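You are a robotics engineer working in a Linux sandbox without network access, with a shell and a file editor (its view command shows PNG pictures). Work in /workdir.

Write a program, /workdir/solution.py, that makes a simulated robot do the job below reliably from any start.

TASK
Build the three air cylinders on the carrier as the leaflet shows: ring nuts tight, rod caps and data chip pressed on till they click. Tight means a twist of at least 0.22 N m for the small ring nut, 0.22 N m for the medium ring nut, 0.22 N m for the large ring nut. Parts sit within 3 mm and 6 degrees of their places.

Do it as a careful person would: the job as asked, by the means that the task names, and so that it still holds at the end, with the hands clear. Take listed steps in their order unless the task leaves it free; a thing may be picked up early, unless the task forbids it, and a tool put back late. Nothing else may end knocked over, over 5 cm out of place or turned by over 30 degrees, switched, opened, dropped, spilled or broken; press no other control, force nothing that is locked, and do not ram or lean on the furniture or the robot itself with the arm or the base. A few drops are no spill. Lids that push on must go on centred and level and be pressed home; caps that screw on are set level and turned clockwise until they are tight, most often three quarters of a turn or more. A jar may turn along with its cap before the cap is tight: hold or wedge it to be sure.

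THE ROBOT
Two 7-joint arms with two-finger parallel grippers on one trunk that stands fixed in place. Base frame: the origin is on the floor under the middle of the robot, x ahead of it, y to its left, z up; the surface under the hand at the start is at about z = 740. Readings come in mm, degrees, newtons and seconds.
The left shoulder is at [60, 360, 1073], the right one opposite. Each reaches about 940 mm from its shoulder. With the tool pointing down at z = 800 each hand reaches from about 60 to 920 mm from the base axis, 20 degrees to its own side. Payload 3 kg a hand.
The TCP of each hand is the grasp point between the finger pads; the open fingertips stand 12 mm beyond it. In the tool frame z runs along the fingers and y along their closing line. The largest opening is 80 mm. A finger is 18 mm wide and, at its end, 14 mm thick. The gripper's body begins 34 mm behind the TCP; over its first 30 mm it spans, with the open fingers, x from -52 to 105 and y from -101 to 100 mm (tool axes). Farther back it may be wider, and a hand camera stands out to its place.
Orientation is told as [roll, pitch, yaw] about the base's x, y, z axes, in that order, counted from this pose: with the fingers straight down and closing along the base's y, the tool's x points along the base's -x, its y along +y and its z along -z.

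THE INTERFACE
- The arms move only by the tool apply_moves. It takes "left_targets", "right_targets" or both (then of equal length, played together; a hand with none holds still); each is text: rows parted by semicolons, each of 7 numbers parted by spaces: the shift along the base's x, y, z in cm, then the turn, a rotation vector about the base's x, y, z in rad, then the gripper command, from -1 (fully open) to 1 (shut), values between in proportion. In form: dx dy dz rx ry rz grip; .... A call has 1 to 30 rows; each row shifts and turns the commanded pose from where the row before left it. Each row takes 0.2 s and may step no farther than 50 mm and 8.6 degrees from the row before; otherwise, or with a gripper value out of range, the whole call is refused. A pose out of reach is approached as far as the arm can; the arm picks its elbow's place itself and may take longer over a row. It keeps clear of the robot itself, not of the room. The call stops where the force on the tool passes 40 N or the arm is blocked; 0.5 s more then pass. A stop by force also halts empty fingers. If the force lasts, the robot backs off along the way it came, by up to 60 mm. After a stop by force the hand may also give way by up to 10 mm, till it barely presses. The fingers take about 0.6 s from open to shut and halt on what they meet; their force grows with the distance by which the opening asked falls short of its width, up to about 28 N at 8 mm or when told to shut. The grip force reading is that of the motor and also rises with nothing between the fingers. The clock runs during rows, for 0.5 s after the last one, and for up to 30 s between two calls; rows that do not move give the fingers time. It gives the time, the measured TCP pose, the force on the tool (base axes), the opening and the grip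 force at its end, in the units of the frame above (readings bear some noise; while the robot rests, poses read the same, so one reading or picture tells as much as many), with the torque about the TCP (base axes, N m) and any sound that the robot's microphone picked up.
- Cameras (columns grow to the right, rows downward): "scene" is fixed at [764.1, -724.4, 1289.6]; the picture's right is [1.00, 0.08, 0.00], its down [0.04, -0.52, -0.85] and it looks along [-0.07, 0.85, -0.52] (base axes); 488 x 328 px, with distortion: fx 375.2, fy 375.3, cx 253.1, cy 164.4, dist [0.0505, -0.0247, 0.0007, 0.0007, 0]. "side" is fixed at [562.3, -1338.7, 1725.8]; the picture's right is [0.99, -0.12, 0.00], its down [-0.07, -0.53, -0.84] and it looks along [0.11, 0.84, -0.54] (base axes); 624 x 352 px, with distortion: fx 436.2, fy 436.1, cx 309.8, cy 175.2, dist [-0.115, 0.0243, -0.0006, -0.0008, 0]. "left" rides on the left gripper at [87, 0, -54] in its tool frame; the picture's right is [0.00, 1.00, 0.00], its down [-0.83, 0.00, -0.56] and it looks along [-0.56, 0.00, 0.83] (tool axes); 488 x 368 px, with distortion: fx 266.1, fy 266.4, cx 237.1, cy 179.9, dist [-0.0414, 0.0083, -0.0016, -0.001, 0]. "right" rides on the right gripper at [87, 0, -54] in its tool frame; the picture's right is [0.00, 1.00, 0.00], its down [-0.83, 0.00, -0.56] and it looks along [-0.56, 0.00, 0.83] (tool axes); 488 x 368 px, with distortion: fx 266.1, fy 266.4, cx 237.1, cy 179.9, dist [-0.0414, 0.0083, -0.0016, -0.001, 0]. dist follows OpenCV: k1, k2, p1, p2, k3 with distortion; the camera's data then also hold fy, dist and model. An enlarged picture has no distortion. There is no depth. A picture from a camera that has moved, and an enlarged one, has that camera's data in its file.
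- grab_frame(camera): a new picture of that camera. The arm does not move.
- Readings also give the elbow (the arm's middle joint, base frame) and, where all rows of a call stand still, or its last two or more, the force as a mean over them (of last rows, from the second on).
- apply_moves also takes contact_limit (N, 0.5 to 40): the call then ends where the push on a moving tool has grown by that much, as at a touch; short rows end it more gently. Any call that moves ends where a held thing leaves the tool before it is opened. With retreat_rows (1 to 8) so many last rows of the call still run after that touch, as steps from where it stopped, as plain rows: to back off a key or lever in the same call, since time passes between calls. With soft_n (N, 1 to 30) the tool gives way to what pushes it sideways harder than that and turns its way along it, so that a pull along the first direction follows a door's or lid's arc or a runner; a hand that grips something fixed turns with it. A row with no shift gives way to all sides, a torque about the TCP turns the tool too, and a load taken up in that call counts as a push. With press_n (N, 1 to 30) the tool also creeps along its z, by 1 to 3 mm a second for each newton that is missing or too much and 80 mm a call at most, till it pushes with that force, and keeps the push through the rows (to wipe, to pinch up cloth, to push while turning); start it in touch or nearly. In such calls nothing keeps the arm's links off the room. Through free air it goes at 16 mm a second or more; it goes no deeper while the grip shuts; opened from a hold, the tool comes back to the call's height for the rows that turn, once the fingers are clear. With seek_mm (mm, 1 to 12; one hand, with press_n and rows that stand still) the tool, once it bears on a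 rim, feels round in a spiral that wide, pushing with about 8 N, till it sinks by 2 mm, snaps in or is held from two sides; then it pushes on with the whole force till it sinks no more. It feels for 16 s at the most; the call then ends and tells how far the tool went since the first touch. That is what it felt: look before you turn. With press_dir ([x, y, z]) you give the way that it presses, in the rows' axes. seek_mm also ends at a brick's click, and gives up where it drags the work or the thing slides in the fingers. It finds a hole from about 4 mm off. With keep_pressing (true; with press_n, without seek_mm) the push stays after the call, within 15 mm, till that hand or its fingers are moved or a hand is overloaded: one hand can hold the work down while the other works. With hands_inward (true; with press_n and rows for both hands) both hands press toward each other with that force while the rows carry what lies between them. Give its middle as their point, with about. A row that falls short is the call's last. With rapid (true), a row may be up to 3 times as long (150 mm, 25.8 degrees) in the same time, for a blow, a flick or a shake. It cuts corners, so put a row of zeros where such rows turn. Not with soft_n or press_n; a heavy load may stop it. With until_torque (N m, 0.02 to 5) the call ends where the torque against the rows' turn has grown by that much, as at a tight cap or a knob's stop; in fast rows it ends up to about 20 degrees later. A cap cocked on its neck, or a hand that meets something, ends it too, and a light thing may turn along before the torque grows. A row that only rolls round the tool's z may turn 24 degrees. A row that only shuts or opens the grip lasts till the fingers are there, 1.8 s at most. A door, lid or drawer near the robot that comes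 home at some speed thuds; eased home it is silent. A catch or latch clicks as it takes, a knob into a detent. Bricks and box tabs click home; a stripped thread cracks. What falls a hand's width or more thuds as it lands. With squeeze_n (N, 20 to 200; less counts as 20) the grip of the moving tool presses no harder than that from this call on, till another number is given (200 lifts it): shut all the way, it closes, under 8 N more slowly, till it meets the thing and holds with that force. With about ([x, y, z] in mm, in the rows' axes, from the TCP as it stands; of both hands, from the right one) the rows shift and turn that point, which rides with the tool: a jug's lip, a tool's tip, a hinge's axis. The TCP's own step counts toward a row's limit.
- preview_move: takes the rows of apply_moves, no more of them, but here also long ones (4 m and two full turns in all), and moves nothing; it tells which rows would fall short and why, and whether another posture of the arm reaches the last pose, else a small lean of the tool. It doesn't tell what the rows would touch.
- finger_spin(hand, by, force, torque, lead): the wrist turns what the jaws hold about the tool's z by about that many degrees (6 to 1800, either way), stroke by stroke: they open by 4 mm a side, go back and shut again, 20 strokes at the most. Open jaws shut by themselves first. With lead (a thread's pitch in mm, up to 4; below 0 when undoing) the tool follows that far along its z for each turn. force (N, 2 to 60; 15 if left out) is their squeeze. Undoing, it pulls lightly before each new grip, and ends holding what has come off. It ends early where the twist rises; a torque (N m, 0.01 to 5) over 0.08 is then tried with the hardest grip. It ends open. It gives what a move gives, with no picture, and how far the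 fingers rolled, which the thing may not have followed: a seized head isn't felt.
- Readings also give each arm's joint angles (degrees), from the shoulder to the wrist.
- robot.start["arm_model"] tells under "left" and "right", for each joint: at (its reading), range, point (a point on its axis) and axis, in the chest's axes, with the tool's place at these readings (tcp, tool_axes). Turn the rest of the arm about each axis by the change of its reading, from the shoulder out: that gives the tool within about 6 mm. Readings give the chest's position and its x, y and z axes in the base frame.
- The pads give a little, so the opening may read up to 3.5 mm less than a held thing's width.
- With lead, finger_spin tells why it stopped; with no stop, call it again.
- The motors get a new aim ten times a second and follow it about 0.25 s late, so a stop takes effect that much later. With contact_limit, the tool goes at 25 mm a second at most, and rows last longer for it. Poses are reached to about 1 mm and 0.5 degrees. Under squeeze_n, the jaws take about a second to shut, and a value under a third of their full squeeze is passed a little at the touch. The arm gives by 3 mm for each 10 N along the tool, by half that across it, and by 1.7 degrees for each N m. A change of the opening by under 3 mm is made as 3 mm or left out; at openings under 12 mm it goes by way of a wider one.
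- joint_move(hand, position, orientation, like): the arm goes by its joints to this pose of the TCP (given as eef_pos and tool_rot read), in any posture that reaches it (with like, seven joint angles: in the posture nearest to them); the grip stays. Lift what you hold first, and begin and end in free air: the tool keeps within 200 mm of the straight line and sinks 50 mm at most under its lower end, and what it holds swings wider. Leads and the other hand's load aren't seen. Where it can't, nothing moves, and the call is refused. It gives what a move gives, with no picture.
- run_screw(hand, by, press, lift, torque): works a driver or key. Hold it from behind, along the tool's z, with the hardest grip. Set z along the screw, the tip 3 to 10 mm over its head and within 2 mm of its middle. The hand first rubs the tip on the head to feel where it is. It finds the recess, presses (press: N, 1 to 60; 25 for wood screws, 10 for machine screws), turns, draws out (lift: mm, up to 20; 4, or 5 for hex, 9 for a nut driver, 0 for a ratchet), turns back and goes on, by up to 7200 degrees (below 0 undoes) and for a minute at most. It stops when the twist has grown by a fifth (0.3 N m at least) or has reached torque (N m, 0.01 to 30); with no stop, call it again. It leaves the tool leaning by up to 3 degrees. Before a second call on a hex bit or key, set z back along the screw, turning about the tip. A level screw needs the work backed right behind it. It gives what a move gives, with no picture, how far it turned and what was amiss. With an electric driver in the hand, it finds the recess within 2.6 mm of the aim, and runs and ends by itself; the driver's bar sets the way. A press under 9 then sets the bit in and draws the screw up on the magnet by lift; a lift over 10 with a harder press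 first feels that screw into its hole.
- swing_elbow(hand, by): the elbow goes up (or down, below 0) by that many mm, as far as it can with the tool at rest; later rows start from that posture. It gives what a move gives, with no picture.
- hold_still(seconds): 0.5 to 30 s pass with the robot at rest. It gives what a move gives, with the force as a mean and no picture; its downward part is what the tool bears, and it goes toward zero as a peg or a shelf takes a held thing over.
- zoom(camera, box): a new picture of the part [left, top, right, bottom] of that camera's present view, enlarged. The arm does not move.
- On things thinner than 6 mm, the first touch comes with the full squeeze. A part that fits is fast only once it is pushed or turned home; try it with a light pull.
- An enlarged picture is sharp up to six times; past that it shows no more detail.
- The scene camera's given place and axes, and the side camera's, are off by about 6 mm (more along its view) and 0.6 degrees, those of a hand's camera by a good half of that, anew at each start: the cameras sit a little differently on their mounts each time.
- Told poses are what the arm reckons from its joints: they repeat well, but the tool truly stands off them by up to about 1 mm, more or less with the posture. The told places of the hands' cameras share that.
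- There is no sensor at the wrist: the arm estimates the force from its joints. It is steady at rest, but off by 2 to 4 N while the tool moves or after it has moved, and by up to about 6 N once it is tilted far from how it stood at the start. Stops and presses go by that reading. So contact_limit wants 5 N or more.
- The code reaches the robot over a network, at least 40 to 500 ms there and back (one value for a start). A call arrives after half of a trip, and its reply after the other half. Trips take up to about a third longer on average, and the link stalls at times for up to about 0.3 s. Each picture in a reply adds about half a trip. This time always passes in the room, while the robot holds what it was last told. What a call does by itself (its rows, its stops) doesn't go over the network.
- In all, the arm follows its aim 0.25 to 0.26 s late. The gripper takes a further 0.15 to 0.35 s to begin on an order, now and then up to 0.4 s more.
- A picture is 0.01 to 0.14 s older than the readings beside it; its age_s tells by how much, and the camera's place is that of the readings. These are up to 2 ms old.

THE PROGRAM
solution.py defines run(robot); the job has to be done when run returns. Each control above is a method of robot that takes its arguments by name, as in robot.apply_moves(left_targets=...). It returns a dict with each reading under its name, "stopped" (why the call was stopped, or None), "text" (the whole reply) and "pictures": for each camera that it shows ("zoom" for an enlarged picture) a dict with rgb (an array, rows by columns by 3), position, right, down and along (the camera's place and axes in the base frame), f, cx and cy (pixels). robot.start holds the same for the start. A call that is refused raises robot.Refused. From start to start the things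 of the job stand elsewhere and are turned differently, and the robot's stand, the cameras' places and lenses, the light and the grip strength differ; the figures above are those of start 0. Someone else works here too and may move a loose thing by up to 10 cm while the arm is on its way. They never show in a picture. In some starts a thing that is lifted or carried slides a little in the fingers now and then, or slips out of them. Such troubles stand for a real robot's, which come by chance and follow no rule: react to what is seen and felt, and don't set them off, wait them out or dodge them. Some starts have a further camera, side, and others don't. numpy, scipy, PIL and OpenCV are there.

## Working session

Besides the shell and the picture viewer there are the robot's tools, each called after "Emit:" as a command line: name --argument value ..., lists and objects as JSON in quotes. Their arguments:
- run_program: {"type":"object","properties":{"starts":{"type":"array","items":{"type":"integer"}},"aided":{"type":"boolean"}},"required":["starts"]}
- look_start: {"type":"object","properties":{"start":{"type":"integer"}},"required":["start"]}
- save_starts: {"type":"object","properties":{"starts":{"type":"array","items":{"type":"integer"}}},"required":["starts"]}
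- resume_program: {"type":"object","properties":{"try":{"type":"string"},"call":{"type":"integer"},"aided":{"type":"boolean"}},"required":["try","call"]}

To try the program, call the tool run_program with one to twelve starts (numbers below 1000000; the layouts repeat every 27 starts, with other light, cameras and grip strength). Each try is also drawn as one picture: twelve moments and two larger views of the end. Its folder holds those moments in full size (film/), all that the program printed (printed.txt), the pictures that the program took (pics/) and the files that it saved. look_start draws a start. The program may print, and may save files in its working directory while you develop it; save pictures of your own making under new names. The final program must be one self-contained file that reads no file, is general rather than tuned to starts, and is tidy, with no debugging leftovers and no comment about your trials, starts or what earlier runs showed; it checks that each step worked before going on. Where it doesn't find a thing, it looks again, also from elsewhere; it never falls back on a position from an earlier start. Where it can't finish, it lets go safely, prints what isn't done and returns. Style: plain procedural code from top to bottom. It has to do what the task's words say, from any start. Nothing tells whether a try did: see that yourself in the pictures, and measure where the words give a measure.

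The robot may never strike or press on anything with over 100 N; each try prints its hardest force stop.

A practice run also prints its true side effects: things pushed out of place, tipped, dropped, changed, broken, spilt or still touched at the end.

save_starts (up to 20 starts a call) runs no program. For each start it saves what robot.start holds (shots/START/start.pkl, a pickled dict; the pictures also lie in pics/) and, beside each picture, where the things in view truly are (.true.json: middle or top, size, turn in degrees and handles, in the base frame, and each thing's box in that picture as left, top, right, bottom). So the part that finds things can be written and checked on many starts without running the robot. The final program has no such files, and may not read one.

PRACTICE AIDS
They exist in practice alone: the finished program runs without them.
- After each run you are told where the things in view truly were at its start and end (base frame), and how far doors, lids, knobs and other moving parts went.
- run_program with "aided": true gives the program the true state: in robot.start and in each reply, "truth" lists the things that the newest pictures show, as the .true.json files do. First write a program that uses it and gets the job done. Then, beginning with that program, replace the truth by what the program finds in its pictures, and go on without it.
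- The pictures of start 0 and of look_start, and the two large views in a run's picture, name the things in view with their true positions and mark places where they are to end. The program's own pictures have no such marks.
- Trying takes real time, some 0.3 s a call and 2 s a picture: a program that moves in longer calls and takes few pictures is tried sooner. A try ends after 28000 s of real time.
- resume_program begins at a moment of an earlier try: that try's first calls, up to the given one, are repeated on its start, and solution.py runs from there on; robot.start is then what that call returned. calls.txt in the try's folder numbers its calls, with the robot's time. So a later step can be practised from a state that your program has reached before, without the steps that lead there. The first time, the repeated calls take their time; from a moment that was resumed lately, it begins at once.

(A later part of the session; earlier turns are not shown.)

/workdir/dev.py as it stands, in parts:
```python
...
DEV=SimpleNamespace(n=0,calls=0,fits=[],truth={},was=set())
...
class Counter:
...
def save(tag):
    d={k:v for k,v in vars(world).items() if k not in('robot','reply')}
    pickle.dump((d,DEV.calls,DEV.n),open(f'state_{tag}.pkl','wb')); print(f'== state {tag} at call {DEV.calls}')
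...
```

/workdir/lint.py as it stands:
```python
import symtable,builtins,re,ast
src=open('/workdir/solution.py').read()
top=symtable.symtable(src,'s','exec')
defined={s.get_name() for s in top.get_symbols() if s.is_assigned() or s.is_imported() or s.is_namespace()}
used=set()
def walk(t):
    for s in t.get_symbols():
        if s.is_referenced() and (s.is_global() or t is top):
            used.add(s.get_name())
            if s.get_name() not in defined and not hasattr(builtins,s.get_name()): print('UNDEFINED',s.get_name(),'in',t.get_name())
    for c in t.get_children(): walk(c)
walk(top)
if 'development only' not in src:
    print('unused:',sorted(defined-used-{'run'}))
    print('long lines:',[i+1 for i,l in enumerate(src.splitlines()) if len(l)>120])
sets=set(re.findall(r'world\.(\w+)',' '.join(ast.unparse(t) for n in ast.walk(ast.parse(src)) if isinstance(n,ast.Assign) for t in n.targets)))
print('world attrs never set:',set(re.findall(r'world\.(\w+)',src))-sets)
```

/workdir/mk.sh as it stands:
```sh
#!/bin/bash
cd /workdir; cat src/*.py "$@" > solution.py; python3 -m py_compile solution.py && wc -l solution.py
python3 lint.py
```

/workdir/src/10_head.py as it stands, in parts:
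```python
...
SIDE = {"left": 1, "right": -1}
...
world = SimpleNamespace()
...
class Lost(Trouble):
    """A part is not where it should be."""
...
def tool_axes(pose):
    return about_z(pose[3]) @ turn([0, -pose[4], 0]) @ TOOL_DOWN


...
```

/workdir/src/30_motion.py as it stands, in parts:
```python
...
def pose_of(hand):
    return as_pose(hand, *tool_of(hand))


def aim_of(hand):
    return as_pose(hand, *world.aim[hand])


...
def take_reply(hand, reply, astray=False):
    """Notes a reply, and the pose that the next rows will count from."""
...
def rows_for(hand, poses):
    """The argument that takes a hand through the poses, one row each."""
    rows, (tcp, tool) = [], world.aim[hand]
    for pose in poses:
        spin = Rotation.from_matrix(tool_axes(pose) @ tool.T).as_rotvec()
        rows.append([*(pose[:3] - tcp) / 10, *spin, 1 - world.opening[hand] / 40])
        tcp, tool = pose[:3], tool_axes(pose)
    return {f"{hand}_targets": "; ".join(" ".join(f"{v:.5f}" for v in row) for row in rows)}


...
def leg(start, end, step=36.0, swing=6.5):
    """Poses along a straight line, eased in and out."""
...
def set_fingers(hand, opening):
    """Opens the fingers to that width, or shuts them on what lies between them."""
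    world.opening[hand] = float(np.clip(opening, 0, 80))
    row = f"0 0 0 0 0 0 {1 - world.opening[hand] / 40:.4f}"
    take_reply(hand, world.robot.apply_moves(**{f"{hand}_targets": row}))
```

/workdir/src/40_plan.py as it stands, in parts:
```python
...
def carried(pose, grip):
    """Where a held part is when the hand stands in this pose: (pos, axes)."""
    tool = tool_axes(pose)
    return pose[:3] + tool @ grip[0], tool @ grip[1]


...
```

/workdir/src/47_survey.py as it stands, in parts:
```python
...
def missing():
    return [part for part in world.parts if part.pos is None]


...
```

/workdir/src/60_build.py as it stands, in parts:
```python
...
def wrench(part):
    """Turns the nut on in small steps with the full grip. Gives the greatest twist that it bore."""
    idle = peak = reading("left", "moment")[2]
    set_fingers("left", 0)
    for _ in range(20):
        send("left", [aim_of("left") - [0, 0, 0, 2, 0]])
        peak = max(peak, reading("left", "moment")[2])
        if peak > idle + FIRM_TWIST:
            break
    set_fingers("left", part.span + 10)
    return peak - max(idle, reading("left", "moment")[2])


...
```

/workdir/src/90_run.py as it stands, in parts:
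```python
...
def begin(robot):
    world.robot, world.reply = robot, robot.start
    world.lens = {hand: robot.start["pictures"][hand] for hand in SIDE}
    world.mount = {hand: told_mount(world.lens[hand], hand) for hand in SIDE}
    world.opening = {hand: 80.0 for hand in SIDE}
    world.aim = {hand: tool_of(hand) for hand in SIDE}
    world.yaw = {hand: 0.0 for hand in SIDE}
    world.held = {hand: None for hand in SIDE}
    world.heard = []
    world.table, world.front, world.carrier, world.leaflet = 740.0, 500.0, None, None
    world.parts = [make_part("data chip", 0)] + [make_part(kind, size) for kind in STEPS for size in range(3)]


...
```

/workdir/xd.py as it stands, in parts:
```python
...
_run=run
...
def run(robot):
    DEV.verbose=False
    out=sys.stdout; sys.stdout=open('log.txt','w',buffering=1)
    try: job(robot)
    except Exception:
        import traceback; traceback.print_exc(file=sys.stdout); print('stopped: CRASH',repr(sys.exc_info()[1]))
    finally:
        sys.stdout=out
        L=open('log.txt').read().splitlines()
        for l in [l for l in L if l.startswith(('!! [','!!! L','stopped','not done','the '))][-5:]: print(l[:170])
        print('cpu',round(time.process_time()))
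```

Emit:
resume_program --try "028_start19" --call 377 --aided true

```text
start 19: the program ran to its end; ended at 1121 s after 188 calls; force stops 0; side effects: none; picture: runs/030_start19/film.png
truly, at the start (base frame, mm): small barrel middle [809.0, 366.0, 771.0], turned -101.0 degrees; small piston middle [640.0, 60.0, 788.0], turned -60.0 degrees; small spring middle [767.0, 519.0, 757.0], turned -59.0 degrees; small guide bush middle [595.0, 434.0, 751.0], turned -105.0 degrees; medium barrel middle [786.0, -76.0, 771.0], turned -81.0 degrees; medium piston middle [624.0, 278.0, 788.0], turned -104.0 degrees; medium spring middle [677.0, -154.0, 757.0], turned -67.0 degrees; medium guide bush middle [732.0, 421.0, 751.0], turned -102.0 degrees; large barrel middle [695.0, -70.0, 771.0], turned -72.0 degrees; large piston middle [682.0, 352.0, 788.0], turned -81.0 degrees; large spring middle [578.0, -145.0, 757.0], turned -57.0 degrees; large guide bush middle [797.0, 451.0, 751.0], turned -81.0 degrees; small ring nut middle [853.0, -130.0, 748.0], turned -114.0 degrees; small rod cap middle [621.0, -208.0, 748.0], turned -91.0 degrees; medium ring nut middle [566.0, 512.0, 748.0], turned -110.0 degrees; medium rod cap middle [803.0, -219.0, 748.0], turned -122.0 degrees
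truly, at the end (base frame, mm): small barrel middle [765.0, 240.0, 783.0], turned -91.0 degrees; small piston middle [765.0, 241.0, 810.0], turned -34.0 degrees; small guide bush middle [765.0, 240.0, 819.0], turned -83.0 degrees; medium barrel middle [765.0, 158.0, 783.0], turned -1.0 degrees; medium piston middle [765.0, 158.0, 810.0], turned -98.0 degrees; medium guide bush middle [765.0, 158.0, 819.0], turned -109.0 degrees; large barrel middle [766.0, 66.0, 783.0], turned -90.0 degrees; large piston middle [766.0, 67.0, 810.0], turned -81.0 degrees; large guide bush middle [766.0, 67.0, 819.0], turned -89.0 degrees; small ring nut middle [765.0, 240.0, 813.0], turned -87.0 degrees; small rod cap middle [765.0, 241.0, 858.0], turned -43.0 degrees; medium ring nut middle [765.0, 158.0, 813.0], turned -145.0 degrees; medium rod cap middle [765.0, 158.0, 858.0], turned -74.0 degrees; large ring nut middle [766.0, 66.0, 813.0], turned -66.0 degrees; large rod cap middle [766.0, 67.0, 858.0], turned -96.0 degrees; data chip middle [720.0, 200.0, 761.0], turned -100.0 degrees
cpu 12
```

```bash
cd /workdir && grep -v "^   fit\|^CENTRED\|^LOW\|^==" runs/030_start19/log.txt | cut -c1-250 | head -90
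```

```text
[344] t=672.1 [ 763.7  239.2  829.3 -220.4    0.5] F=[-0.2, 0.4, 2.0] M=[0.01, 0.04, -0.08] j=[-18, 54, 37, 83, -37, 55, -192] w=61.0 gf=0.0 fingers rolled: 1120.0 | strokes: 7 small ring nut:[765.0, 240.0, 813.0] y-87.0 t0 small barrel:[765.0, 240.0
    step -2.3 [-0.15, -0.25, -0.12] [-1.2, 1.4, -1.0] 40.5
    step -4.7 [-0.15, -0.16, -0.03] [-0.9, 1.2, -0.2] 40.5
    step -6.8 [-0.14, -0.15, 0.0] [-1.1, 1.6, 0.7] 40.2
    step -8.8 [-0.05, -0.26, -0.03] [-1.4, 0.9, -0.8] 40.0
    step -10.8 [-0.13, -0.12, 0.03] [-0.3, 0.8, -0.4] 39.7
    step -12.5 [-0.16, -0.09, 0.13] [-0.2, 0.6, -0.3] 39.7
    step -14.2 [-0.17, 0.1, 0.25] [1.2, 0.7, -0.3] 39.7
WRENCH 0.35 [358] t=693.5 [764.5 239.9 828.8 -14.9  -0.1] F=[0.9, 1.2, -0.5] M=[-0.16, 0.03, -0.1] j=[8, 46, 2, 85, -2, 48, -4] w=51.8 gf=0.1 
small ring nut:[765.0, 240.0, 813.0] y-88.0 t0 small barrel:[765.0, 240.0, 783.0] y-91.0 t0
PICKED left medium ring nut room 30 [-0.21  0.15 22.5 ] [370] t=707.0 [565.6 511.5 778.4  16.5   0. ] F=[-0.2, 1.2, -0.6] M=[0.05, -0.13, -0.21] j=[-10, 28, -6, 130, 8, 22, -6] w=47.8 gf=27.1 
LINED medium ring nut [ -0.    -0.31 123.6 ] [-0.41  0.14 22.57] [374] t=716.4 [764.8 157.9 887.1  -1.1   0.1] F=[-0.6, -0.4, 0.4] M=[-0.06, -0.25, 0.32] j=[16, 44, 0, 80, 0, 56, 15] w=47.8 gf=26.6 
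SPIN (1254,) [377] t=790.1 [ 764.8  158.6  828.1 -231.4   -0.5] F=[-0.4, 0.0, -0.9] M=[0.07, -0.14, 0.02] j=[-11, 57, 37, 78, -37, 56, -198] w=73.2 gf=0.1 fingers rolled: 1130.0 | strokes: 7
    step -2.8 [-0.1, 0.07, -0.2] [-1.7, -1.6, -0.1] 47.5
    step -5.2 [-0.21, -0.12, -0.16] [0.2, -1.2, 1.4] 47.0
    step -7.2 [-0.03, -0.18, -0.23] [-2.2, -0.6, 2.9] 46.7
    step -8.6 [-0.11, -0.07, 0.0] [-1.1, -0.6, 3.2] 46.7
    step -10.6 [-0.23, -0.31, 0.14] [-1.6, -1.0, 3.5] 46.7
    step -11.9 [-0.3, -0.23, 0.35] [-0.8, -1.0, 2.9] 46.7
WRENCH 0.45 [390] t=811.2 [764.3 158.8 827.9 -12.9  -0.1] F=[-0.6, 0.4, 0.0] M=[-0.15, -0.24, -0.26] j=[16, 50, 0, 79, 0, 51, 3] w=58.6 gf=0.1 
LETGO left tilt 0 wound 3 bend 53 [392] t=813.3 [764.6 158.8 850.3 -12.9   0. ] F=[0.2, 0.1, -0.5] M=[-0.07, 0.02, -0.19] j=[16, 48, 0, 80, 0, 53, 3] w=58.6 gf=0.1 
medium ring nut:[765.0, 158.0, 813.0] y-145.0 t0 medium barrel:[765.0, 158.0, 783.0] y-1.0 t0
PICKED right large ring nut room 30 [-1.21  0.05 22.04] [404] t=830.4 [ 734.8 -214.   777.1   12.3    0.1] F=[0.7, 1.9, -0.8] M=[-0.24, 0.17, -0.03] j=[16, 48, -4, 91, 5, 40, -3] w=54.3 gf=26.9 
LETGO right tilt 0 wound 0 bend 35 [410] t=840.6 [ 657.3 -120.4  792.2   21.8    0.1] F=[1.0, 2.1, -0.2] M=[-0.17, 0.13, 0.06] j=[24, 40, -2, 105, 2, 35, -1] w=67.5 gf=0.0 
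SET right large ring nut [ 658.2  -120.01  740.93]
PICKED left large ring nut room 25 [-0.96  0.13 21.44] [419] t=858.9 [ 658.2 -118.5  777.1  -39.    -0. ] F=[0.0, 0.0, 1.1] M=[0.16, -0.1, -0.23] j=[34, 63, 7, 63, -8, 54, 3] w=54.5 gf=27.3 
LINED large ring nut [  0.44   1.31 123.9 ] [-1.13  0.12 21.37] [422] t=865.9 [764.7  67.8 886.2  -0.9  -0. ] F=[-0.6, -1.0, -0.1] M=[0.24, -0.09, -0.1] j=[23, 51, 0, 68, 0, 61, 21] w=54.5 gf=27.2 
SPIN (1254,) [426] t=937.5 [ 765.7   65.7  827.8 -231.5    0.2] F=[-0.9, -0.4, -0.2] M=[-0.13, -0.19, -0.13] j=[2, 63, 34, 64, -34, 62, -195] w=69.4 gf=0.1 fingers rolled: 1130.0 | strokes: 7
    step -1.8 [0.11, 0.08, 0.55] [0.6, 0.2, 1.9] 55.9
WRENCH 0.55 [434] t=954.0 [765.3  65.8 827.7  -2.8   0.3] F=[0.6, 0.4, 1.7] M=[0.06, 0.06, 0.0] j=[24, 57, -2, 66, 2, 56, 19] w=67.0 gf=0.2 
LETGO left tilt 0 wound 20 bend 58 [436] t=956.1 [765.3  65.6 849.6  -2.8   0.3] F=[1.0, 0.7, 0.4] M=[-0.09, -0.15, -0.25] j=[24, 55, -2, 67, 2, 58, 19] w=67.0 gf=0.1 
large ring nut:[766.0, 66.0, 813.0] y-66.0 t0 large barrel:[766.0, 66.0, 783.0] y-91.0 t0
PICKED right small rod cap room 30 [-1.76  0.05 18.63] [448] t=972.9 [ 619.8 -208.4  772.7   15.     0.2] F=[0.1, 1.2, -1.3] M=[0.04, 0.05, -0.03] j=[20, 35, -5, 119, 7, 26, -5] w=17.0 gf=27.0 
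LETGO right tilt 0 wound 0 bend 27 [454] t=982.0 [ 596.3 -181.   788.5   18.6   -0. ] F=[-0.3, 2.2, -0.1] M=[-0.17, 0.05, 0.01] j=[23, 31, -4, 123, 5, 26, -4] w=28.1 gf=0.1 
SET right small rod cap [ 598.26 -180.32  740.93]
PICKED left small rod cap room 30 [-1.06 -0.02 16.83] [463] t=999.4 [ 596.9 -180.9  772.5  -45.3    0.1] F=[0.6, 0.7, 0.4] M=[-0.2, -0.08, -0.45] j=[41, 63, 7, 65, -8, 53, 4] w=17.0 gf=27.2 
LINED small rod cap [  0.4    0.66 122.2 ] [-1.01  0.04 16.77] [467] t=1009.5 [764.3 241.4 879.9  -1.   -0. ] F=[-0.6, 1.1, 2.2] M=[-0.04, -0.12, 0.08] j=[14, 42, -5, 86, 4, 53, 6] w=17.0 gf=27.1 
!  [471] None ['heard: snap']
PRESSED (15, 22) [472] t=1017.2 [765.3 240.  865.9  -1.    0.6] F=[-1.4, -0.9, 9.2] M=[0.08, 0.02, -0.1] j=[14, 43, -5, 86, 4, 51, 6] w=17.0 gf=26.9 
LETGO left tilt 1 wound 9 bend 53 [474] t=1019.9 [763.9 241.3 882.6  -1.    0.1] F=[0.5, -1.2, 0.3] M=[0.05, 0.07, -0.24] j=[14, 41, -5, 86, 4, 53, 7] w=28.1 gf=0.0 
PICKED right medium rod cap room 30 [-2.09  0.09 19.47] [485] t=1036.3 [ 801.1 -218.7  773.6   10.5    0.1] F=[0.9, -0.2, -1.4] M=[0.02, 0.23, 0.16] j=[16, 61, -8, 68, 10, 51, -4] w=18.9 gf=27.3 
LETGO right tilt 0 wound 0 bend 38 [491] t=1046.9 [ 670.6 -105.9  790.3   22.6    0. ] F=[-1.2, 1.5, 0.1] M=[-0.13, -0.12, -0.07] j=[29, 43, -7, 100, 8, 38, -5] w=30.0 gf=0.0 
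SET right medium rod cap [ 672.86 -104.54  740.93]
PICKED left medium rod cap room 30 [ 0.25  0.17 18.22] [500] t=1064.7 [ 672.1 -106.4  773.9  -37.1    0.2] F=[-0.4, 0.5, -0.4] M=[-0.05, -0.07, -0.29] j=[34, 64, 5, 61, -5, 54, 2] w=18.9 gf=27.1 
LINED medium rod cap [  0.    -1.1  123.68] [ 0.22  0.17 18.19] [503] t=1072.4 [765.4 157.  882.8  -0.8   0.1] F=[0.1, -0.9, 1.9] M=[0.08, 0.09, -0.11] j=[18, 45, -3, 79, 2, 56, 14] w=18.9 gf=26.8 
!  [507] None ['heard: snap']
PRESSED (15, 22) [508] t=1080.1 [766.5 157.8 867.5  -0.9   0.3] F=[-0.4, 0.7, 10.1] M=[-0.06, 0.04, -0.18] j=[18, 46, -3, 79, 2, 54, 14] w=18.9 gf=26.7 
LETGO left tilt 1 wound 15 bend 55 [510] t=1083.0 [765.2 158.7 884.5  -0.9   0.4] F=[0.5, -1.2, 0.2] M=[0.09, 0.08, -0.11] j=[18, 45, -3, 80, 2, 55, 14] w=30.0 gf=0.0 
PICKED left large rod cap room 30 [-1.02  0.05 17.51] [520] t=1094.8 [709.  523.3 773.3  13.8  -0.1] F=[-0.8, 0.3, 0.9] M=[0.0, -0.11, -0.33] j=[-7, 46, -7, 97, 9, 38, -6] w=23.0 gf=27.3 
LINED large rod cap [  0.29  -0.32 123.53] [-0.76  0.02 17.24] [524] t=1105.7 [765.6  66.3 881.7  -0.6  -0.3] F=[-0.4, -0.3, -0.2] M=[-0.03, -0.03, -0.12] j=[24, 52, -2, 66, 2, 62, 21] w=23.0 gf=27.2 
!  [526] None ['heard: snap']
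PRESSED (15, 22) [527] t=1111.9 [766.2  65.8 866.6  -0.6  -0.1] F=[-0.7, 0.9, 8.7] M=[-0.12, -0.06, -0.11] j=[24, 54, -2, 66, 2, 60, 21] w=23.0 gf=26.7 
LETGO left tilt 1 wound 22 bend 62 [529] t=1114.8 [765.1  66.3 883.4  -0.9  -0.2] F=[1.2, 0.0, 0.0] M=[-0.02, 0.09, -0.08] j=[24, 52, -2, 66, 1, 62, 21] w=34.0 gf=0.0 
```

```bash
cd /workdir && python3 - <<'EOF'
def sub(path,old,new):
    s=open(path).read(); assert s.count(old)==1,(path,old,s.count(old)); open(path,'w').write(s.replace(old,new))
sub('src/60_build.py','''    for _ in range(20):
        send("left", [aim_of("left") - [0, 0, 0, 2, 0]])''','''    for _ in range(26):
        send("left", [aim_of("left") - [0, 0, 0, 1.5, 0]])''')
EOF
cat > xh.py <<'EOF'
# ---- practice harness: lets parts fall on the way to exercise the recovery
H=SimpleNamespace(rng=None,done=set(),dead=set(),share=.6,seed=1,only=None)
_send=send
def send(hand,poses,**k):
    part=world.held[hand]
    if part is not None and not k and sys._getframe(1).f_code.co_name=='travel' and part.name not in H.done:
        H.done.add(part.name)
        if H.rng.random()<H.share:
            n=int(H.rng.integers(0,max(1,min(18,len(poses)-6))))
            some=(leg(aim_of(hand),poses[0],45,8)+poses[1:])[:n+4]
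            rows=rows_for(hand,some)[f'{hand}_targets'].split('; ')
            rows=[r if i<n else ' '.join(r.split()[:6]+[f'{1-min(80,part.span+14)/40:.4f}']) for i,r in enumerate(rows)]
            reply=world.robot.apply_moves(**{f'{hand}_targets':'; '.join(rows)})
            world.aim[hand],world.yaw[hand]=(some[-1][:3],tool_axes(some[-1])),some[-1][3]
            take_reply(hand,reply)
            world.held[hand],world.opening[hand]=None,min(80.,part.span+10)
            part.pos,part.axes=carried(pose_of(hand),part.grip)
            print('DROP',part.name,'row',n,'of',len(poses),part.pos)
            raise Lost(part,'was let fall')
    return _send(hand,poses,**k)
_build=build
def build(part):
    if part.kind!='data chip' and part.size in H.dead: return
    try: _build(part)
    except Trouble as t:
        print('stopped: FAIL',part.name,t); save(f'fail{DEV.calls}')
        if part.kind!='data chip': H.dead.add(part.size)
        for h in SIDE:
            if world.held[h] is not None: world.held[h]=None; set_fingers(h,80)
        T={t['name']:t for t in world.robot.grab_frame(camera='scene').get('truth',[])}
        for p in missing():
            p.pos=np.array([*T[p.name]['centre'][:2],world.table]) if p.name in T else np.array([300.,900,740]); p.axes=np.eye(3)
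            if p.kind!='data chip': H.dead.add(p.size)
def job(robot):
    H.rng=np.random.default_rng([H.seed,int(robot.start['pictures']['left']['rgb'].sum())])
    _run(Counter(robot))
def run(robot):
    DEV.verbose=False
    out=sys.stdout; sys.stdout=open('log.txt','w',buffering=1)
    try: job(robot)
    except Exception:
        import traceback; traceback.print_exc(file=sys.stdout); print('stopped: CRASH',repr(sys.exc_info()[1]))
    finally:
        sys.stdout=out
        L=open('log.txt').read().splitlines()
        print('drops',sum(l.startswith('DROP') for l in L),'cpu',round(time.process_time()))
        for l in [l for l in L if l.startswith('stopped')][-4:]: print(l[:120])
EOF
./mk.sh dev.py xd.py xh.py
```

```text
1833 solution.py
world attrs never set: set()
```

Emit:
run_program --starts '[24,25,26,3,15,18,20,23]' --aided true

```text
start 24: the program ran to its end; ended at 1882 s after 1001 calls; force stops 0; side effects: none; picture: runs/031_start24/film.png
truly, at the start (base frame, mm): small barrel middle [828.0, 328.0, 771.0], turned -100.0 degrees; small piston middle [554.0, -45.0, 788.0], turned -110.0 degrees; small spring middle [636.0, 542.0, 757.0], turned -94.0 degrees; small guide bush middle [571.0, 407.0, 751.0], turned -82.0 degrees; medium barrel middle [825.0, -80.0, 771.0], turned -101.0 degrees; medium piston middle [672.0, 375.0, 788.0], turned -86.0 degrees; medium spring middle [749.0, -37.0, 757.0], turned -125.0 degrees; medium guide bush middle [697.0, 482.0, 751.0], turned -85.0 degrees; large barrel middle [676.0, -73.0, 771.0], turned -88.0 degrees; large piston middle [741.0, 359.0, 788.0], turned -86.0 degrees; large spring middle [570.0, -149.0, 757.0], turned -102.0 degrees; large guide bush middle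 [836.0, 457.0, 751.0], turned -69.0 degrees; small ring nut middle [895.0, -168.0, 748.0], turned -68.0 degrees; small rod cap middle [636.0, -135.0, 748.0], turned -58.0 degrees; medium ring nut middle [625.0, 481.0, 748.0], turned -129.0 degrees; medium rod cap middle [753.0, -109.0, 748.0], turned -54.0 degrees
truly, at the end (base frame, mm): small barrel middle [766.0, 242.0, 783.0], turned -90.0 degrees; small piston middle [766.0, 242.0, 810.0], turned -66.0 degrees; small spring middle [767.0, 241.0, 791.0], turned -159.0 degrees; small guide bush middle [766.0, 242.0, 819.0], turned -81.0 degrees; medium barrel middle [766.0, 160.0, 783.0], turned -91.0 degrees; medium piston middle [766.0, 160.0, 810.0], turned -77.0 degrees; medium spring middle [765.0, 159.0, 791.0], turned -73.0 degrees; medium guide bush middle [766.0, 160.0, 819.0], turned -92.0 degrees; large barrel middle [766.0, 68.0, 783.0], turned -91.0 degrees; large piston middle [766.0, 68.0, 810.0], turned -71.0 degrees; large guide bush middle [766.0, 68.0, 819.0], turned -74.0 degrees; small ring nut middle [766.0, 242.0, 813.0], turned -37.0 degrees; small rod cap middle [581.0, 268.0, 748.0], turned 54.0 degrees; medium ring nut middle [766.0, 160.0, 813.0], turned -158.0 degrees; medium rod cap middle [766.0, 160.0, 858.0], turned 15.0 degrees; large ring nut middle [766.0, 68.0, 813.0], turned -65.0 degrees
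drops 9 cpu 216
stopped: FAIL small rod cap the small rod cap could not be fitted

start 25: the program ran to its end; ended at 1562 s after 775 calls; force stops 0; side effects: none; picture: runs/031_start25/film.png
truly, at the start (base frame, mm): small barrel middle [800.0, 382.0, 771.0], turned -110.0 degrees; small piston middle [583.0, -51.0, 788.0], turned -90.0 degrees; small spring middle [622.0, 543.0, 757.0], turned -97.0 degrees; small guide bush middle [594.0, 471.0, 751.0], turned -89.0 degrees; medium barrel middle [816.0, -37.0, 771.0], turned -87.0 degrees; medium piston middle [555.0, 338.0, 788.0], turned -60.0 degrees; medium spring middle [795.0, -160.0, 757.0], turned -107.0 degrees; medium guide bush middle [761.0, 444.0, 751.0], turned -107.0 degrees; large barrel middle [695.0, -43.0, 771.0], turned -46.0 degrees; large piston middle [683.0, 367.0, 788.0], turned -56.0 degrees; large spring middle [668.0, -143.0, 757.0], turned -125.0 degrees; large guide bush middle [829.0, 460.0, 751.0], turned -80.0 degrees; small ring nut middle [865.0, -172.0, 748.0], turned -88.0 degrees; small rod cap middle [585.0, -188.0, 748.0], turned -72.0 degrees; medium ring nut middle [664.0, 460.0, 748.0], turned -55.0 degrees; medium rod cap middle [808.0, -255.0, 748.0], turned -70.0 degrees
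truly, at the end (base frame, mm): small barrel middle [766.0, 242.0, 783.0], turned -91.0 degrees; small piston middle [766.0, 242.0, 810.0], turned 78.0 degrees; small spring middle [765.0, 243.0, 791.0], turned -115.0 degrees; small guide bush middle [766.0, 242.0, 819.0], turned -30.0 degrees; medium barrel middle [766.0, 160.0, 783.0], turned -91.0 degrees; medium piston middle [766.0, 160.0, 810.0], turned -49.0 degrees; medium spring middle [766.0, 161.0, 791.0], turned -61.0 degrees; medium guide bush middle [766.0, 160.0, 819.0], turned -117.0 degrees; large barrel middle [766.0, 68.0, 783.0], turned -1.0 degrees; large piston middle [766.0, 68.0, 810.0], turned -58.0 degrees; large spring middle [765.0, 69.0, 791.0], turned 163.0 degrees; large guide bush middle [766.0, 68.0, 819.0], turned -129.0 degrees; small ring nut middle [766.0, 242.0, 813.0], turned -61.0 degrees; small rod cap middle [766.0, 242.0, 858.0], turned -111.0 degrees; medium ring nut middle [766.0, 160.0, 813.0], turned -86.0 degrees; medium rod cap middle [766.0, 160.0, 858.0], turned -18.0 degrees
drops 7 cpu 165

start 26: the program ran to its end; ended at 727 s after 203 calls; force stops 0; side effects: none; picture: runs/031_start26/film.png
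truly, at the start (base frame, mm): small barrel middle [859.0, 324.0, 771.0], turned -105.0 degrees; small piston middle [672.0, -130.0, 788.0], turned -60.0 degrees; small spring middle [734.0, 567.0, 757.0], turned -96.0 degrees; small guide bush middle [682.0, 471.0, 751.0], turned -123.0 degrees; medium barrel middle [740.0, -55.0, 771.0], turned -113.0 degrees; medium piston middle [605.0, 323.0, 788.0], turned -109.0 degrees; medium spring middle [816.0, -30.0, 757.0], turned -74.0 degrees; medium guide bush middle [792.0, 483.0, 751.0], turned -95.0 degrees; large barrel middle [647.0, 13.0, 771.0], turned -62.0 degrees; large piston middle [680.0, 385.0, 788.0], turned -68.0 degrees; large spring middle [628.0, -193.0, 757.0], turned -66.0 degrees; large guide bush middle [917.0, 446.0, 751.0], turned -111.0 degrees; small ring nut middle [783.0, -129.0, 748.0], turned -73.0 degrees; small rod cap middle [616.0, -267.0, 748.0], turned -62.0 degrees; medium ring nut middle [584.0, 460.0, 748.0], turned -106.0 degrees; medium rod cap middle [864.0, -260.0, 748.0], turned -86.0 degrees
truly, at the end (base frame, mm): small barrel middle [850.0, 294.0, 757.0], turned -77.0 degrees; small piston middle [672.0, -130.0, 788.0], turned -60.0 degrees; small spring middle [734.0, 567.0, 757.0], turned -96.0 degrees; small guide bush middle [682.0, 471.0, 751.0], turned -123.0 degrees; medium barrel middle [675.0, 55.0, 776.0], turned -62.0 degrees; medium piston middle [605.0, 323.0, 788.0], turned -109.0 degrees; medium spring middle [816.0, -30.0, 757.0], turned -74.0 degrees; medium guide bush middle [792.0, 483.0, 751.0], turned -95.0 degrees; large barrel middle [645.0, 12.0, 771.0], turned -60.0 degrees; large piston middle [680.0, 385.0, 788.0], turned -68.0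 degrees; large spring middle [628.0, -193.0, 757.0], turned -66.0 degrees; large guide bush middle [917.0, 446.0, 751.0], turned -111.0 degrees; small ring nut middle [783.0, -129.0, 748.0], turned -73.0 degrees; small rod cap middle [616.0, -267.0, 748.0], turned -62.0 degrees; medium ring nut middle [584.0, 460.0, 748.0], turned -106.0 degrees; medium rod cap middle [864.0, -260.0, 748.0], turned -86.0 degrees
drops 2 cpu 523
stopped: FAIL small barrel there is no room to set the small barrel down
stopped: FAIL medium barrel the medium barrel is nowhere to be seen
stopped: FAIL large barrel no free way for the left hand

start 3: the program ran to its end; ended at 1979 s after 837 calls; force stops 0; side effects: none; picture: runs/031_start3/film.png
truly, at the start (base frame, mm): small barrel middle [893.0, 348.0, 771.0], turned -68.0 degrees; small piston middle [580.0, -14.0, 788.0], turned -92.0 degrees; small spring middle [766.0, 493.0, 757.0], turned -99.0 degrees; small guide bush middle [647.0, 449.0, 751.0], turned -97.0 degrees; medium barrel middle [803.0, -49.0, 771.0], turned -88.0 degrees; medium piston middle [647.0, 358.0, 788.0], turned -76.0 degrees; medium spring middle [673.0, -173.0, 757.0], turned -114.0 degrees; medium guide bush middle [711.0, 462.0, 751.0], turned -114.0 degrees; large barrel middle [715.0, -38.0, 771.0], turned -84.0 degrees; large piston middle [727.0, 376.0, 788.0], turned -90.0 degrees; large spring middle [570.0, -73.0, 757.0], turned -127.0 degrees; large guide bush middle [860.0, 427.0, 751.0], turned -90.0 degrees; small ring nut middle [795.0, -116.0, 748.0], turned -79.0 degrees; small rod cap middle [561.0, -161.0, 748.0], turned -120.0 degrees; medium ring nut middle [648.0, 588.0, 748.0], turned -67.0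 degrees; medium rod cap middle [830.0, -269.0, 748.0], turned -55.0 degrees
truly, at the end (base frame, mm): small barrel middle [766.0, 242.0, 783.0], turned -91.0 degrees; small piston middle [766.0, 242.0, 810.0], turned -57.0 degrees; small spring middle [766.0, 241.0, 791.0], turned -110.0 degrees; small guide bush middle [766.0, 242.0, 819.0], turned -50.0 degrees; medium barrel middle [766.0, 160.0, 783.0], turned 0.0 degrees; medium piston middle [767.0, 160.0, 810.0], turned -66.0 degrees; medium spring middle [766.0, 159.0, 791.0], turned -71.0 degrees; medium guide bush middle [767.0, 159.0, 819.0], turned -123.0 degrees; large barrel middle [766.0, 68.0, 783.0], turned -1.0 degrees; large piston middle [766.0, 68.0, 810.0], turned -92.0 degrees; large spring middle [766.0, 68.0, 791.0], turned -42.0 degrees; large guide bush middle [766.0, 68.0, 819.0], turned -96.0 degrees; small ring nut middle [766.0, 242.0, 813.0], turned -61.0 degrees; small rod cap middle [766.0, 242.0, 858.0], turned -76.0 degrees; medium ring nut middle [648.0, 588.0, 748.0], turned -67.0 degrees; medium rod cap middle [830.0, -269.0, 748.0], turned -55.0 degrees
drops 10 cpu 326
stopped: FAIL medium ring nut neither hand can get at the medium ring nut

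start 15: the program ran to its end; ended at 1919 s after 659 calls; force stops 0; side effects: none; picture: runs/031_start15/film.png
truly, at the start (base frame, mm): small barrel middle [854.0, 353.0, 771.0], turned -124.0 degrees; small piston middle [540.0, -2.0, 788.0], turned -90.0 degrees; small spring middle [619.0, 450.0, 757.0], turned -83.0 degrees; small guide bush middle [551.0, 422.0, 751.0], turned -87.0 degrees; medium barrel middle [860.0, -27.0, 771.0], turned -82.0 degrees; medium piston middle [607.0, 310.0, 788.0], turned -67.0 degrees; medium spring middle [650.0, -122.0, 757.0], turned -82.0 degrees; medium guide bush middle [639.0, 379.0, 751.0], turned -71.0 degrees; large barrel middle [643.0, 10.0, 771.0], turned -92.0 degrees; large piston middle [719.0, 351.0, 788.0], turned -70.0 degrees; large spring middle [614.0, -182.0, 757.0], turned -116.0 degrees; large guide bush middle [809.0, 476.0, 751.0], turned -108.0 degrees; small ring nut middle [892.0, -114.0, 748.0], turned -58.0 degrees; small rod cap middle [564.0, -208.0, 748.0], turned -126.0 degrees; medium ring nut middle [588.0, 566.0, 748.0], turned -105.0 degrees; medium rod cap middle [838.0, -221.0, 748.0], turned -70.0 degrees
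truly, at the end (base frame, mm): small barrel middle [801.0, 286.0, 783.0], turned -104.0 degrees; small piston middle [540.0, -2.0, 788.0], turned -90.0 degrees; small spring middle [619.0, 450.0, 757.0], turned -83.0 degrees; small guide bush middle [551.0, 422.0, 751.0], turned -87.0 degrees; medium barrel middle [766.0, 160.0, 783.0], turned -90.0 degrees; medium piston middle [766.0, 160.0, 810.0], turned -60.0 degrees; medium spring middle [766.0, 159.0, 791.0], turned -2.0 degrees; medium guide bush middle [766.0, 160.0, 819.0], turned -48.0 degrees; large barrel middle [677.0, 52.0, 776.0], turned -92.0 degrees; large piston middle [719.0, 351.0, 788.0], turned -70.0 degrees; large spring middle [614.0, -182.0, 757.0], turned -116.0 degrees; large guide bush middle [809.0, 476.0, 751.0], turned -108.0 degrees; small ring nut middle [892.0, -114.0, 748.0], turned -58.0 degrees; small rod cap middle [564.0, -208.0, 748.0], turned -126.0 degrees; medium ring nut middle [766.0, 160.0, 813.0], turned -156.0 degrees; medium rod cap middle [629.0, 166.0, 748.0], turned -4.0 degrees
drops 4 cpu 1088
stopped: FAIL small barrel the small barrel is nowhere to be seen
stopped: FAIL large barrel the large barrel is nowhere to be seen
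stopped: FAIL medium rod cap the large barrel is nowhere to be seen

start 18: the program ran to its end; ended at 1929 s after 536 calls; force stops 0; side effects: none; picture: runs/031_start18/film.png
truly, at the start (base frame, mm): small barrel middle [836.0, 331.0, 771.0], turned -104.0 degrees; small piston middle [655.0, -86.0, 788.0], turned -103.0 degrees; small spring middle [625.0, 488.0, 757.0], turned -62.0 degrees; small guide bush middle [640.0, 376.0, 751.0], turned -107.0 degrees; medium barrel middle [889.0, 12.0, 771.0], turned -88.0 degrees; medium piston middle [579.0, 368.0, 788.0], turned -92.0 degrees; medium spring middle [839.0, -98.0, 757.0], turned -92.0 degrees; medium guide bush middle [837.0, 433.0, 751.0], turned -97.0 degrees; large barrel middle [583.0, 6.0, 771.0], turned -58.0 degrees; large piston middle [628.0, 304.0, 788.0], turned -106.0 degrees; large spring middle [572.0, -95.0, 757.0], turned -124.0 degrees; large guide bush middle [727.0, 377.0, 751.0], turned -108.0 degrees; small ring nut middle [844.0, -155.0, 748.0], turned -111.0 degrees; small rod cap middle [724.0, -292.0, 748.0], turned -105.0 degrees; medium ring nut middle [714.0, 597.0, 748.0], turned -87.0 degrees; medium rod cap middle [841.0, -231.0, 748.0], turned -63.0 degrees
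truly, at the end (base frame, mm): small barrel middle [766.0, 242.0, 783.0], turned -90.0 degrees; small piston middle [726.0, 108.0, 761.0], turned 150.0 degrees; small spring middle [625.0, 488.0, 757.0], turned -62.0 degrees; small guide bush middle [640.0, 376.0, 751.0], turned -107.0 degrees; medium barrel middle [766.0, 160.0, 783.0], turned 0.0 degrees; medium piston middle [592.0, 230.0, 788.0], turned -92.0 degrees; medium spring middle [839.0, -98.0, 757.0], turned -92.0 degrees; medium guide bush middle [837.0, 433.0, 751.0], turned -97.0 degrees; large barrel middle [766.0, 68.0, 783.0], turned -1.0 degrees; large piston middle [766.0, 68.0, 810.0], turned -100.0 degrees; large spring middle [765.0, 68.0, 791.0], turned -82.0 degrees; large guide bush middle [766.0, 68.0, 819.0], turned -95.0 degrees; small ring nut middle [844.0, -155.0, 748.0], turned -111.0 degrees; small rod cap middle [724.0, -292.0, 748.0], turned -105.0 degrees; medium ring nut middle [714.0, 597.0, 748.0], turned -87.0 degrees; medium rod cap middle [841.0, -231.0, 748.0], turned -63.0 degrees
drops 5 cpu 1145
stopped: FAIL small piston the small piston is nowhere to be seen
stopped: FAIL medium piston the small piston is nowhere to be seen

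start 20: the program ran to its end; ended at 2364 s after 456 calls; force stops 0; side effects: none; picture: runs/031_start20/film.png
truly, at the start (base frame, mm): small barrel middle [720.0, 331.0, 771.0], turned -74.0 degrees; small piston middle [581.0, -64.0, 788.0], turned -122.0 degrees; small spring middle [754.0, 416.0, 757.0], turned -96.0 degrees; small guide bush middle [545.0, 359.0, 751.0], turned -96.0 degrees; medium barrel middle [792.0, -43.0, 771.0], turned -76.0 degrees; medium piston middle [571.0, 277.0, 788.0], turned -70.0 degrees; medium spring middle [708.0, -169.0, 757.0], turned -73.0 degrees; medium guide bush middle [701.0, 403.0, 751.0], turned -127.0 degrees; large barrel middle [710.0, -77.0, 771.0], turned -73.0 degrees; large piston middle [653.0, 298.0, 788.0], turned -84.0 degrees; large spring middle [616.0, -195.0, 757.0], turned -74.0 degrees; large guide bush middle [785.0, 470.0, 751.0], turned -101.0 degrees; small ring nut middle [782.0, -152.0, 748.0], turned -69.0 degrees; small rod cap middle [543.0, -244.0, 748.0], turned -94.0 degrees; medium ring nut middle [729.0, 608.0, 748.0], turned -94.0 degrees; medium rod cap middle [772.0, -212.0, 748.0], turned -92.0 degrees
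truly, at the end (base frame, mm): small barrel middle [766.0, 242.0, 783.0], turned -90.0 degrees; small piston middle [569.0, -25.0, 749.0], turned -55.0 degrees; small spring middle [754.0, 416.0, 757.0], turned -96.0 degrees; small guide bush middle [545.0, 359.0, 751.0], turned -96.0 degrees; medium barrel middle [703.0, -3.0, 769.0], turned -108.0 degrees; medium piston middle [571.0, 277.0, 788.0], turned -70.0 degrees; medium spring middle [708.0, -169.0, 757.0], turned -73.0 degrees; medium guide bush middle [701.0, 403.0, 751.0], turned -127.0 degrees; large barrel middle [802.0, -58.0, 764.0], turned -65.0 degrees; large piston middle [653.0, 298.0, 788.0], turned -84.0 degrees; large spring middle [616.0, -195.0, 757.0], turned -74.0 degrees; large guide bush middle [785.0, 470.0, 751.0], turned -101.0 degrees; small ring nut middle [782.0, -152.0, 748.0], turned -69.0 degrees; small rod cap middle [543.0, -244.0, 748.0], turned -94.0 degrees; medium ring nut middle [729.0, 608.0, 748.0], turned -94.0 degrees; medium rod cap middle [772.0, -212.0, 748.0], turned -92.0 degrees
drops 5 cpu 1782
stopped: FAIL medium barrel the medium barrel is nowhere to be seen
stopped: FAIL large barrel the medium barrel is nowhere to be seen
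stopped: FAIL small piston the medium barrel is nowhere to be seen

start 23: the program ran to its end; ended at 1025 s after 557 calls; force stops 0; side effects: none; picture: runs/031_start23/film.png
truly, at the start (base frame, mm): small barrel middle [713.0, 330.0, 771.0], turned -92.0 degrees; small piston middle [539.0, -62.0, 788.0], turned -92.0 degrees; small spring middle [719.0, 489.0, 757.0], turned -73.0 degrees; small guide bush middle [646.0, 457.0, 751.0], turned -116.0 degrees; medium barrel middle [803.0, -57.0, 771.0], turned -120.0 degrees; medium piston middle [584.0, 336.0, 788.0], turned -77.0 degrees; medium spring middle [619.0, -45.0, 757.0], turned -62.0 degrees; medium guide bush middle [807.0, 434.0, 751.0], turned -62.0 degrees; large barrel middle [725.0, -52.0, 771.0], turned -87.0 degrees; large piston middle [652.0, 306.0, 788.0], turned -75.0 degrees; large spring middle [553.0, -156.0, 757.0], turned -73.0 degrees; large guide bush middle [923.0, 441.0, 751.0], turned -105.0 degrees; small ring nut middle [799.0, -155.0, 748.0], turned -87.0 degrees; small rod cap middle [611.0, -96.0, 748.0], turned -79.0 degrees; medium ring nut middle [715.0, 587.0, 748.0], turned -85.0 degrees; medium rod cap middle [740.0, -146.0, 748.0], turned -69.0 degrees
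truly, at the end (base frame, mm): small barrel middle [766.0, 242.0, 783.0], turned -91.0 degrees; small piston middle [766.0, 242.0, 810.0], turned -47.0 degrees; small spring middle [765.0, 242.0, 791.0], turned -88.0 degrees; small guide bush middle [766.0, 242.0, 819.0], turned -152.0 degrees; medium barrel middle [872.0, 21.0, 760.0], turned -59.0 degrees; medium piston middle [584.0, 336.0, 788.0], turned -77.0 degrees; medium spring middle [674.0, -70.0, 757.0], turned -63.0 degrees; medium guide bush middle [807.0, 434.0, 751.0], turned -62.0 degrees; large barrel middle [766.0, 68.0, 783.0], turned -91.0 degrees; large piston middle [766.0, 68.0, 810.0], turned -70.0 degrees; large spring middle [765.0, 68.0, 791.0], turned -101.0 degrees; large guide bush middle [766.0, 68.0, 819.0], turned -150.0 degrees; small ring nut middle [766.0, 242.0, 813.0], turned -63.0 degrees; small rod cap middle [766.0, 242.0, 858.0], turned -63.0 degrees; medium ring nut middle [715.0, 587.0, 748.0], turned -85.0 degrees; medium rod cap middle [740.0, -146.0, 748.0], turned -69.0 degrees
drops 8 cpu 160
stopped: FAIL medium barrel neither hand can get at the medium barrel
```

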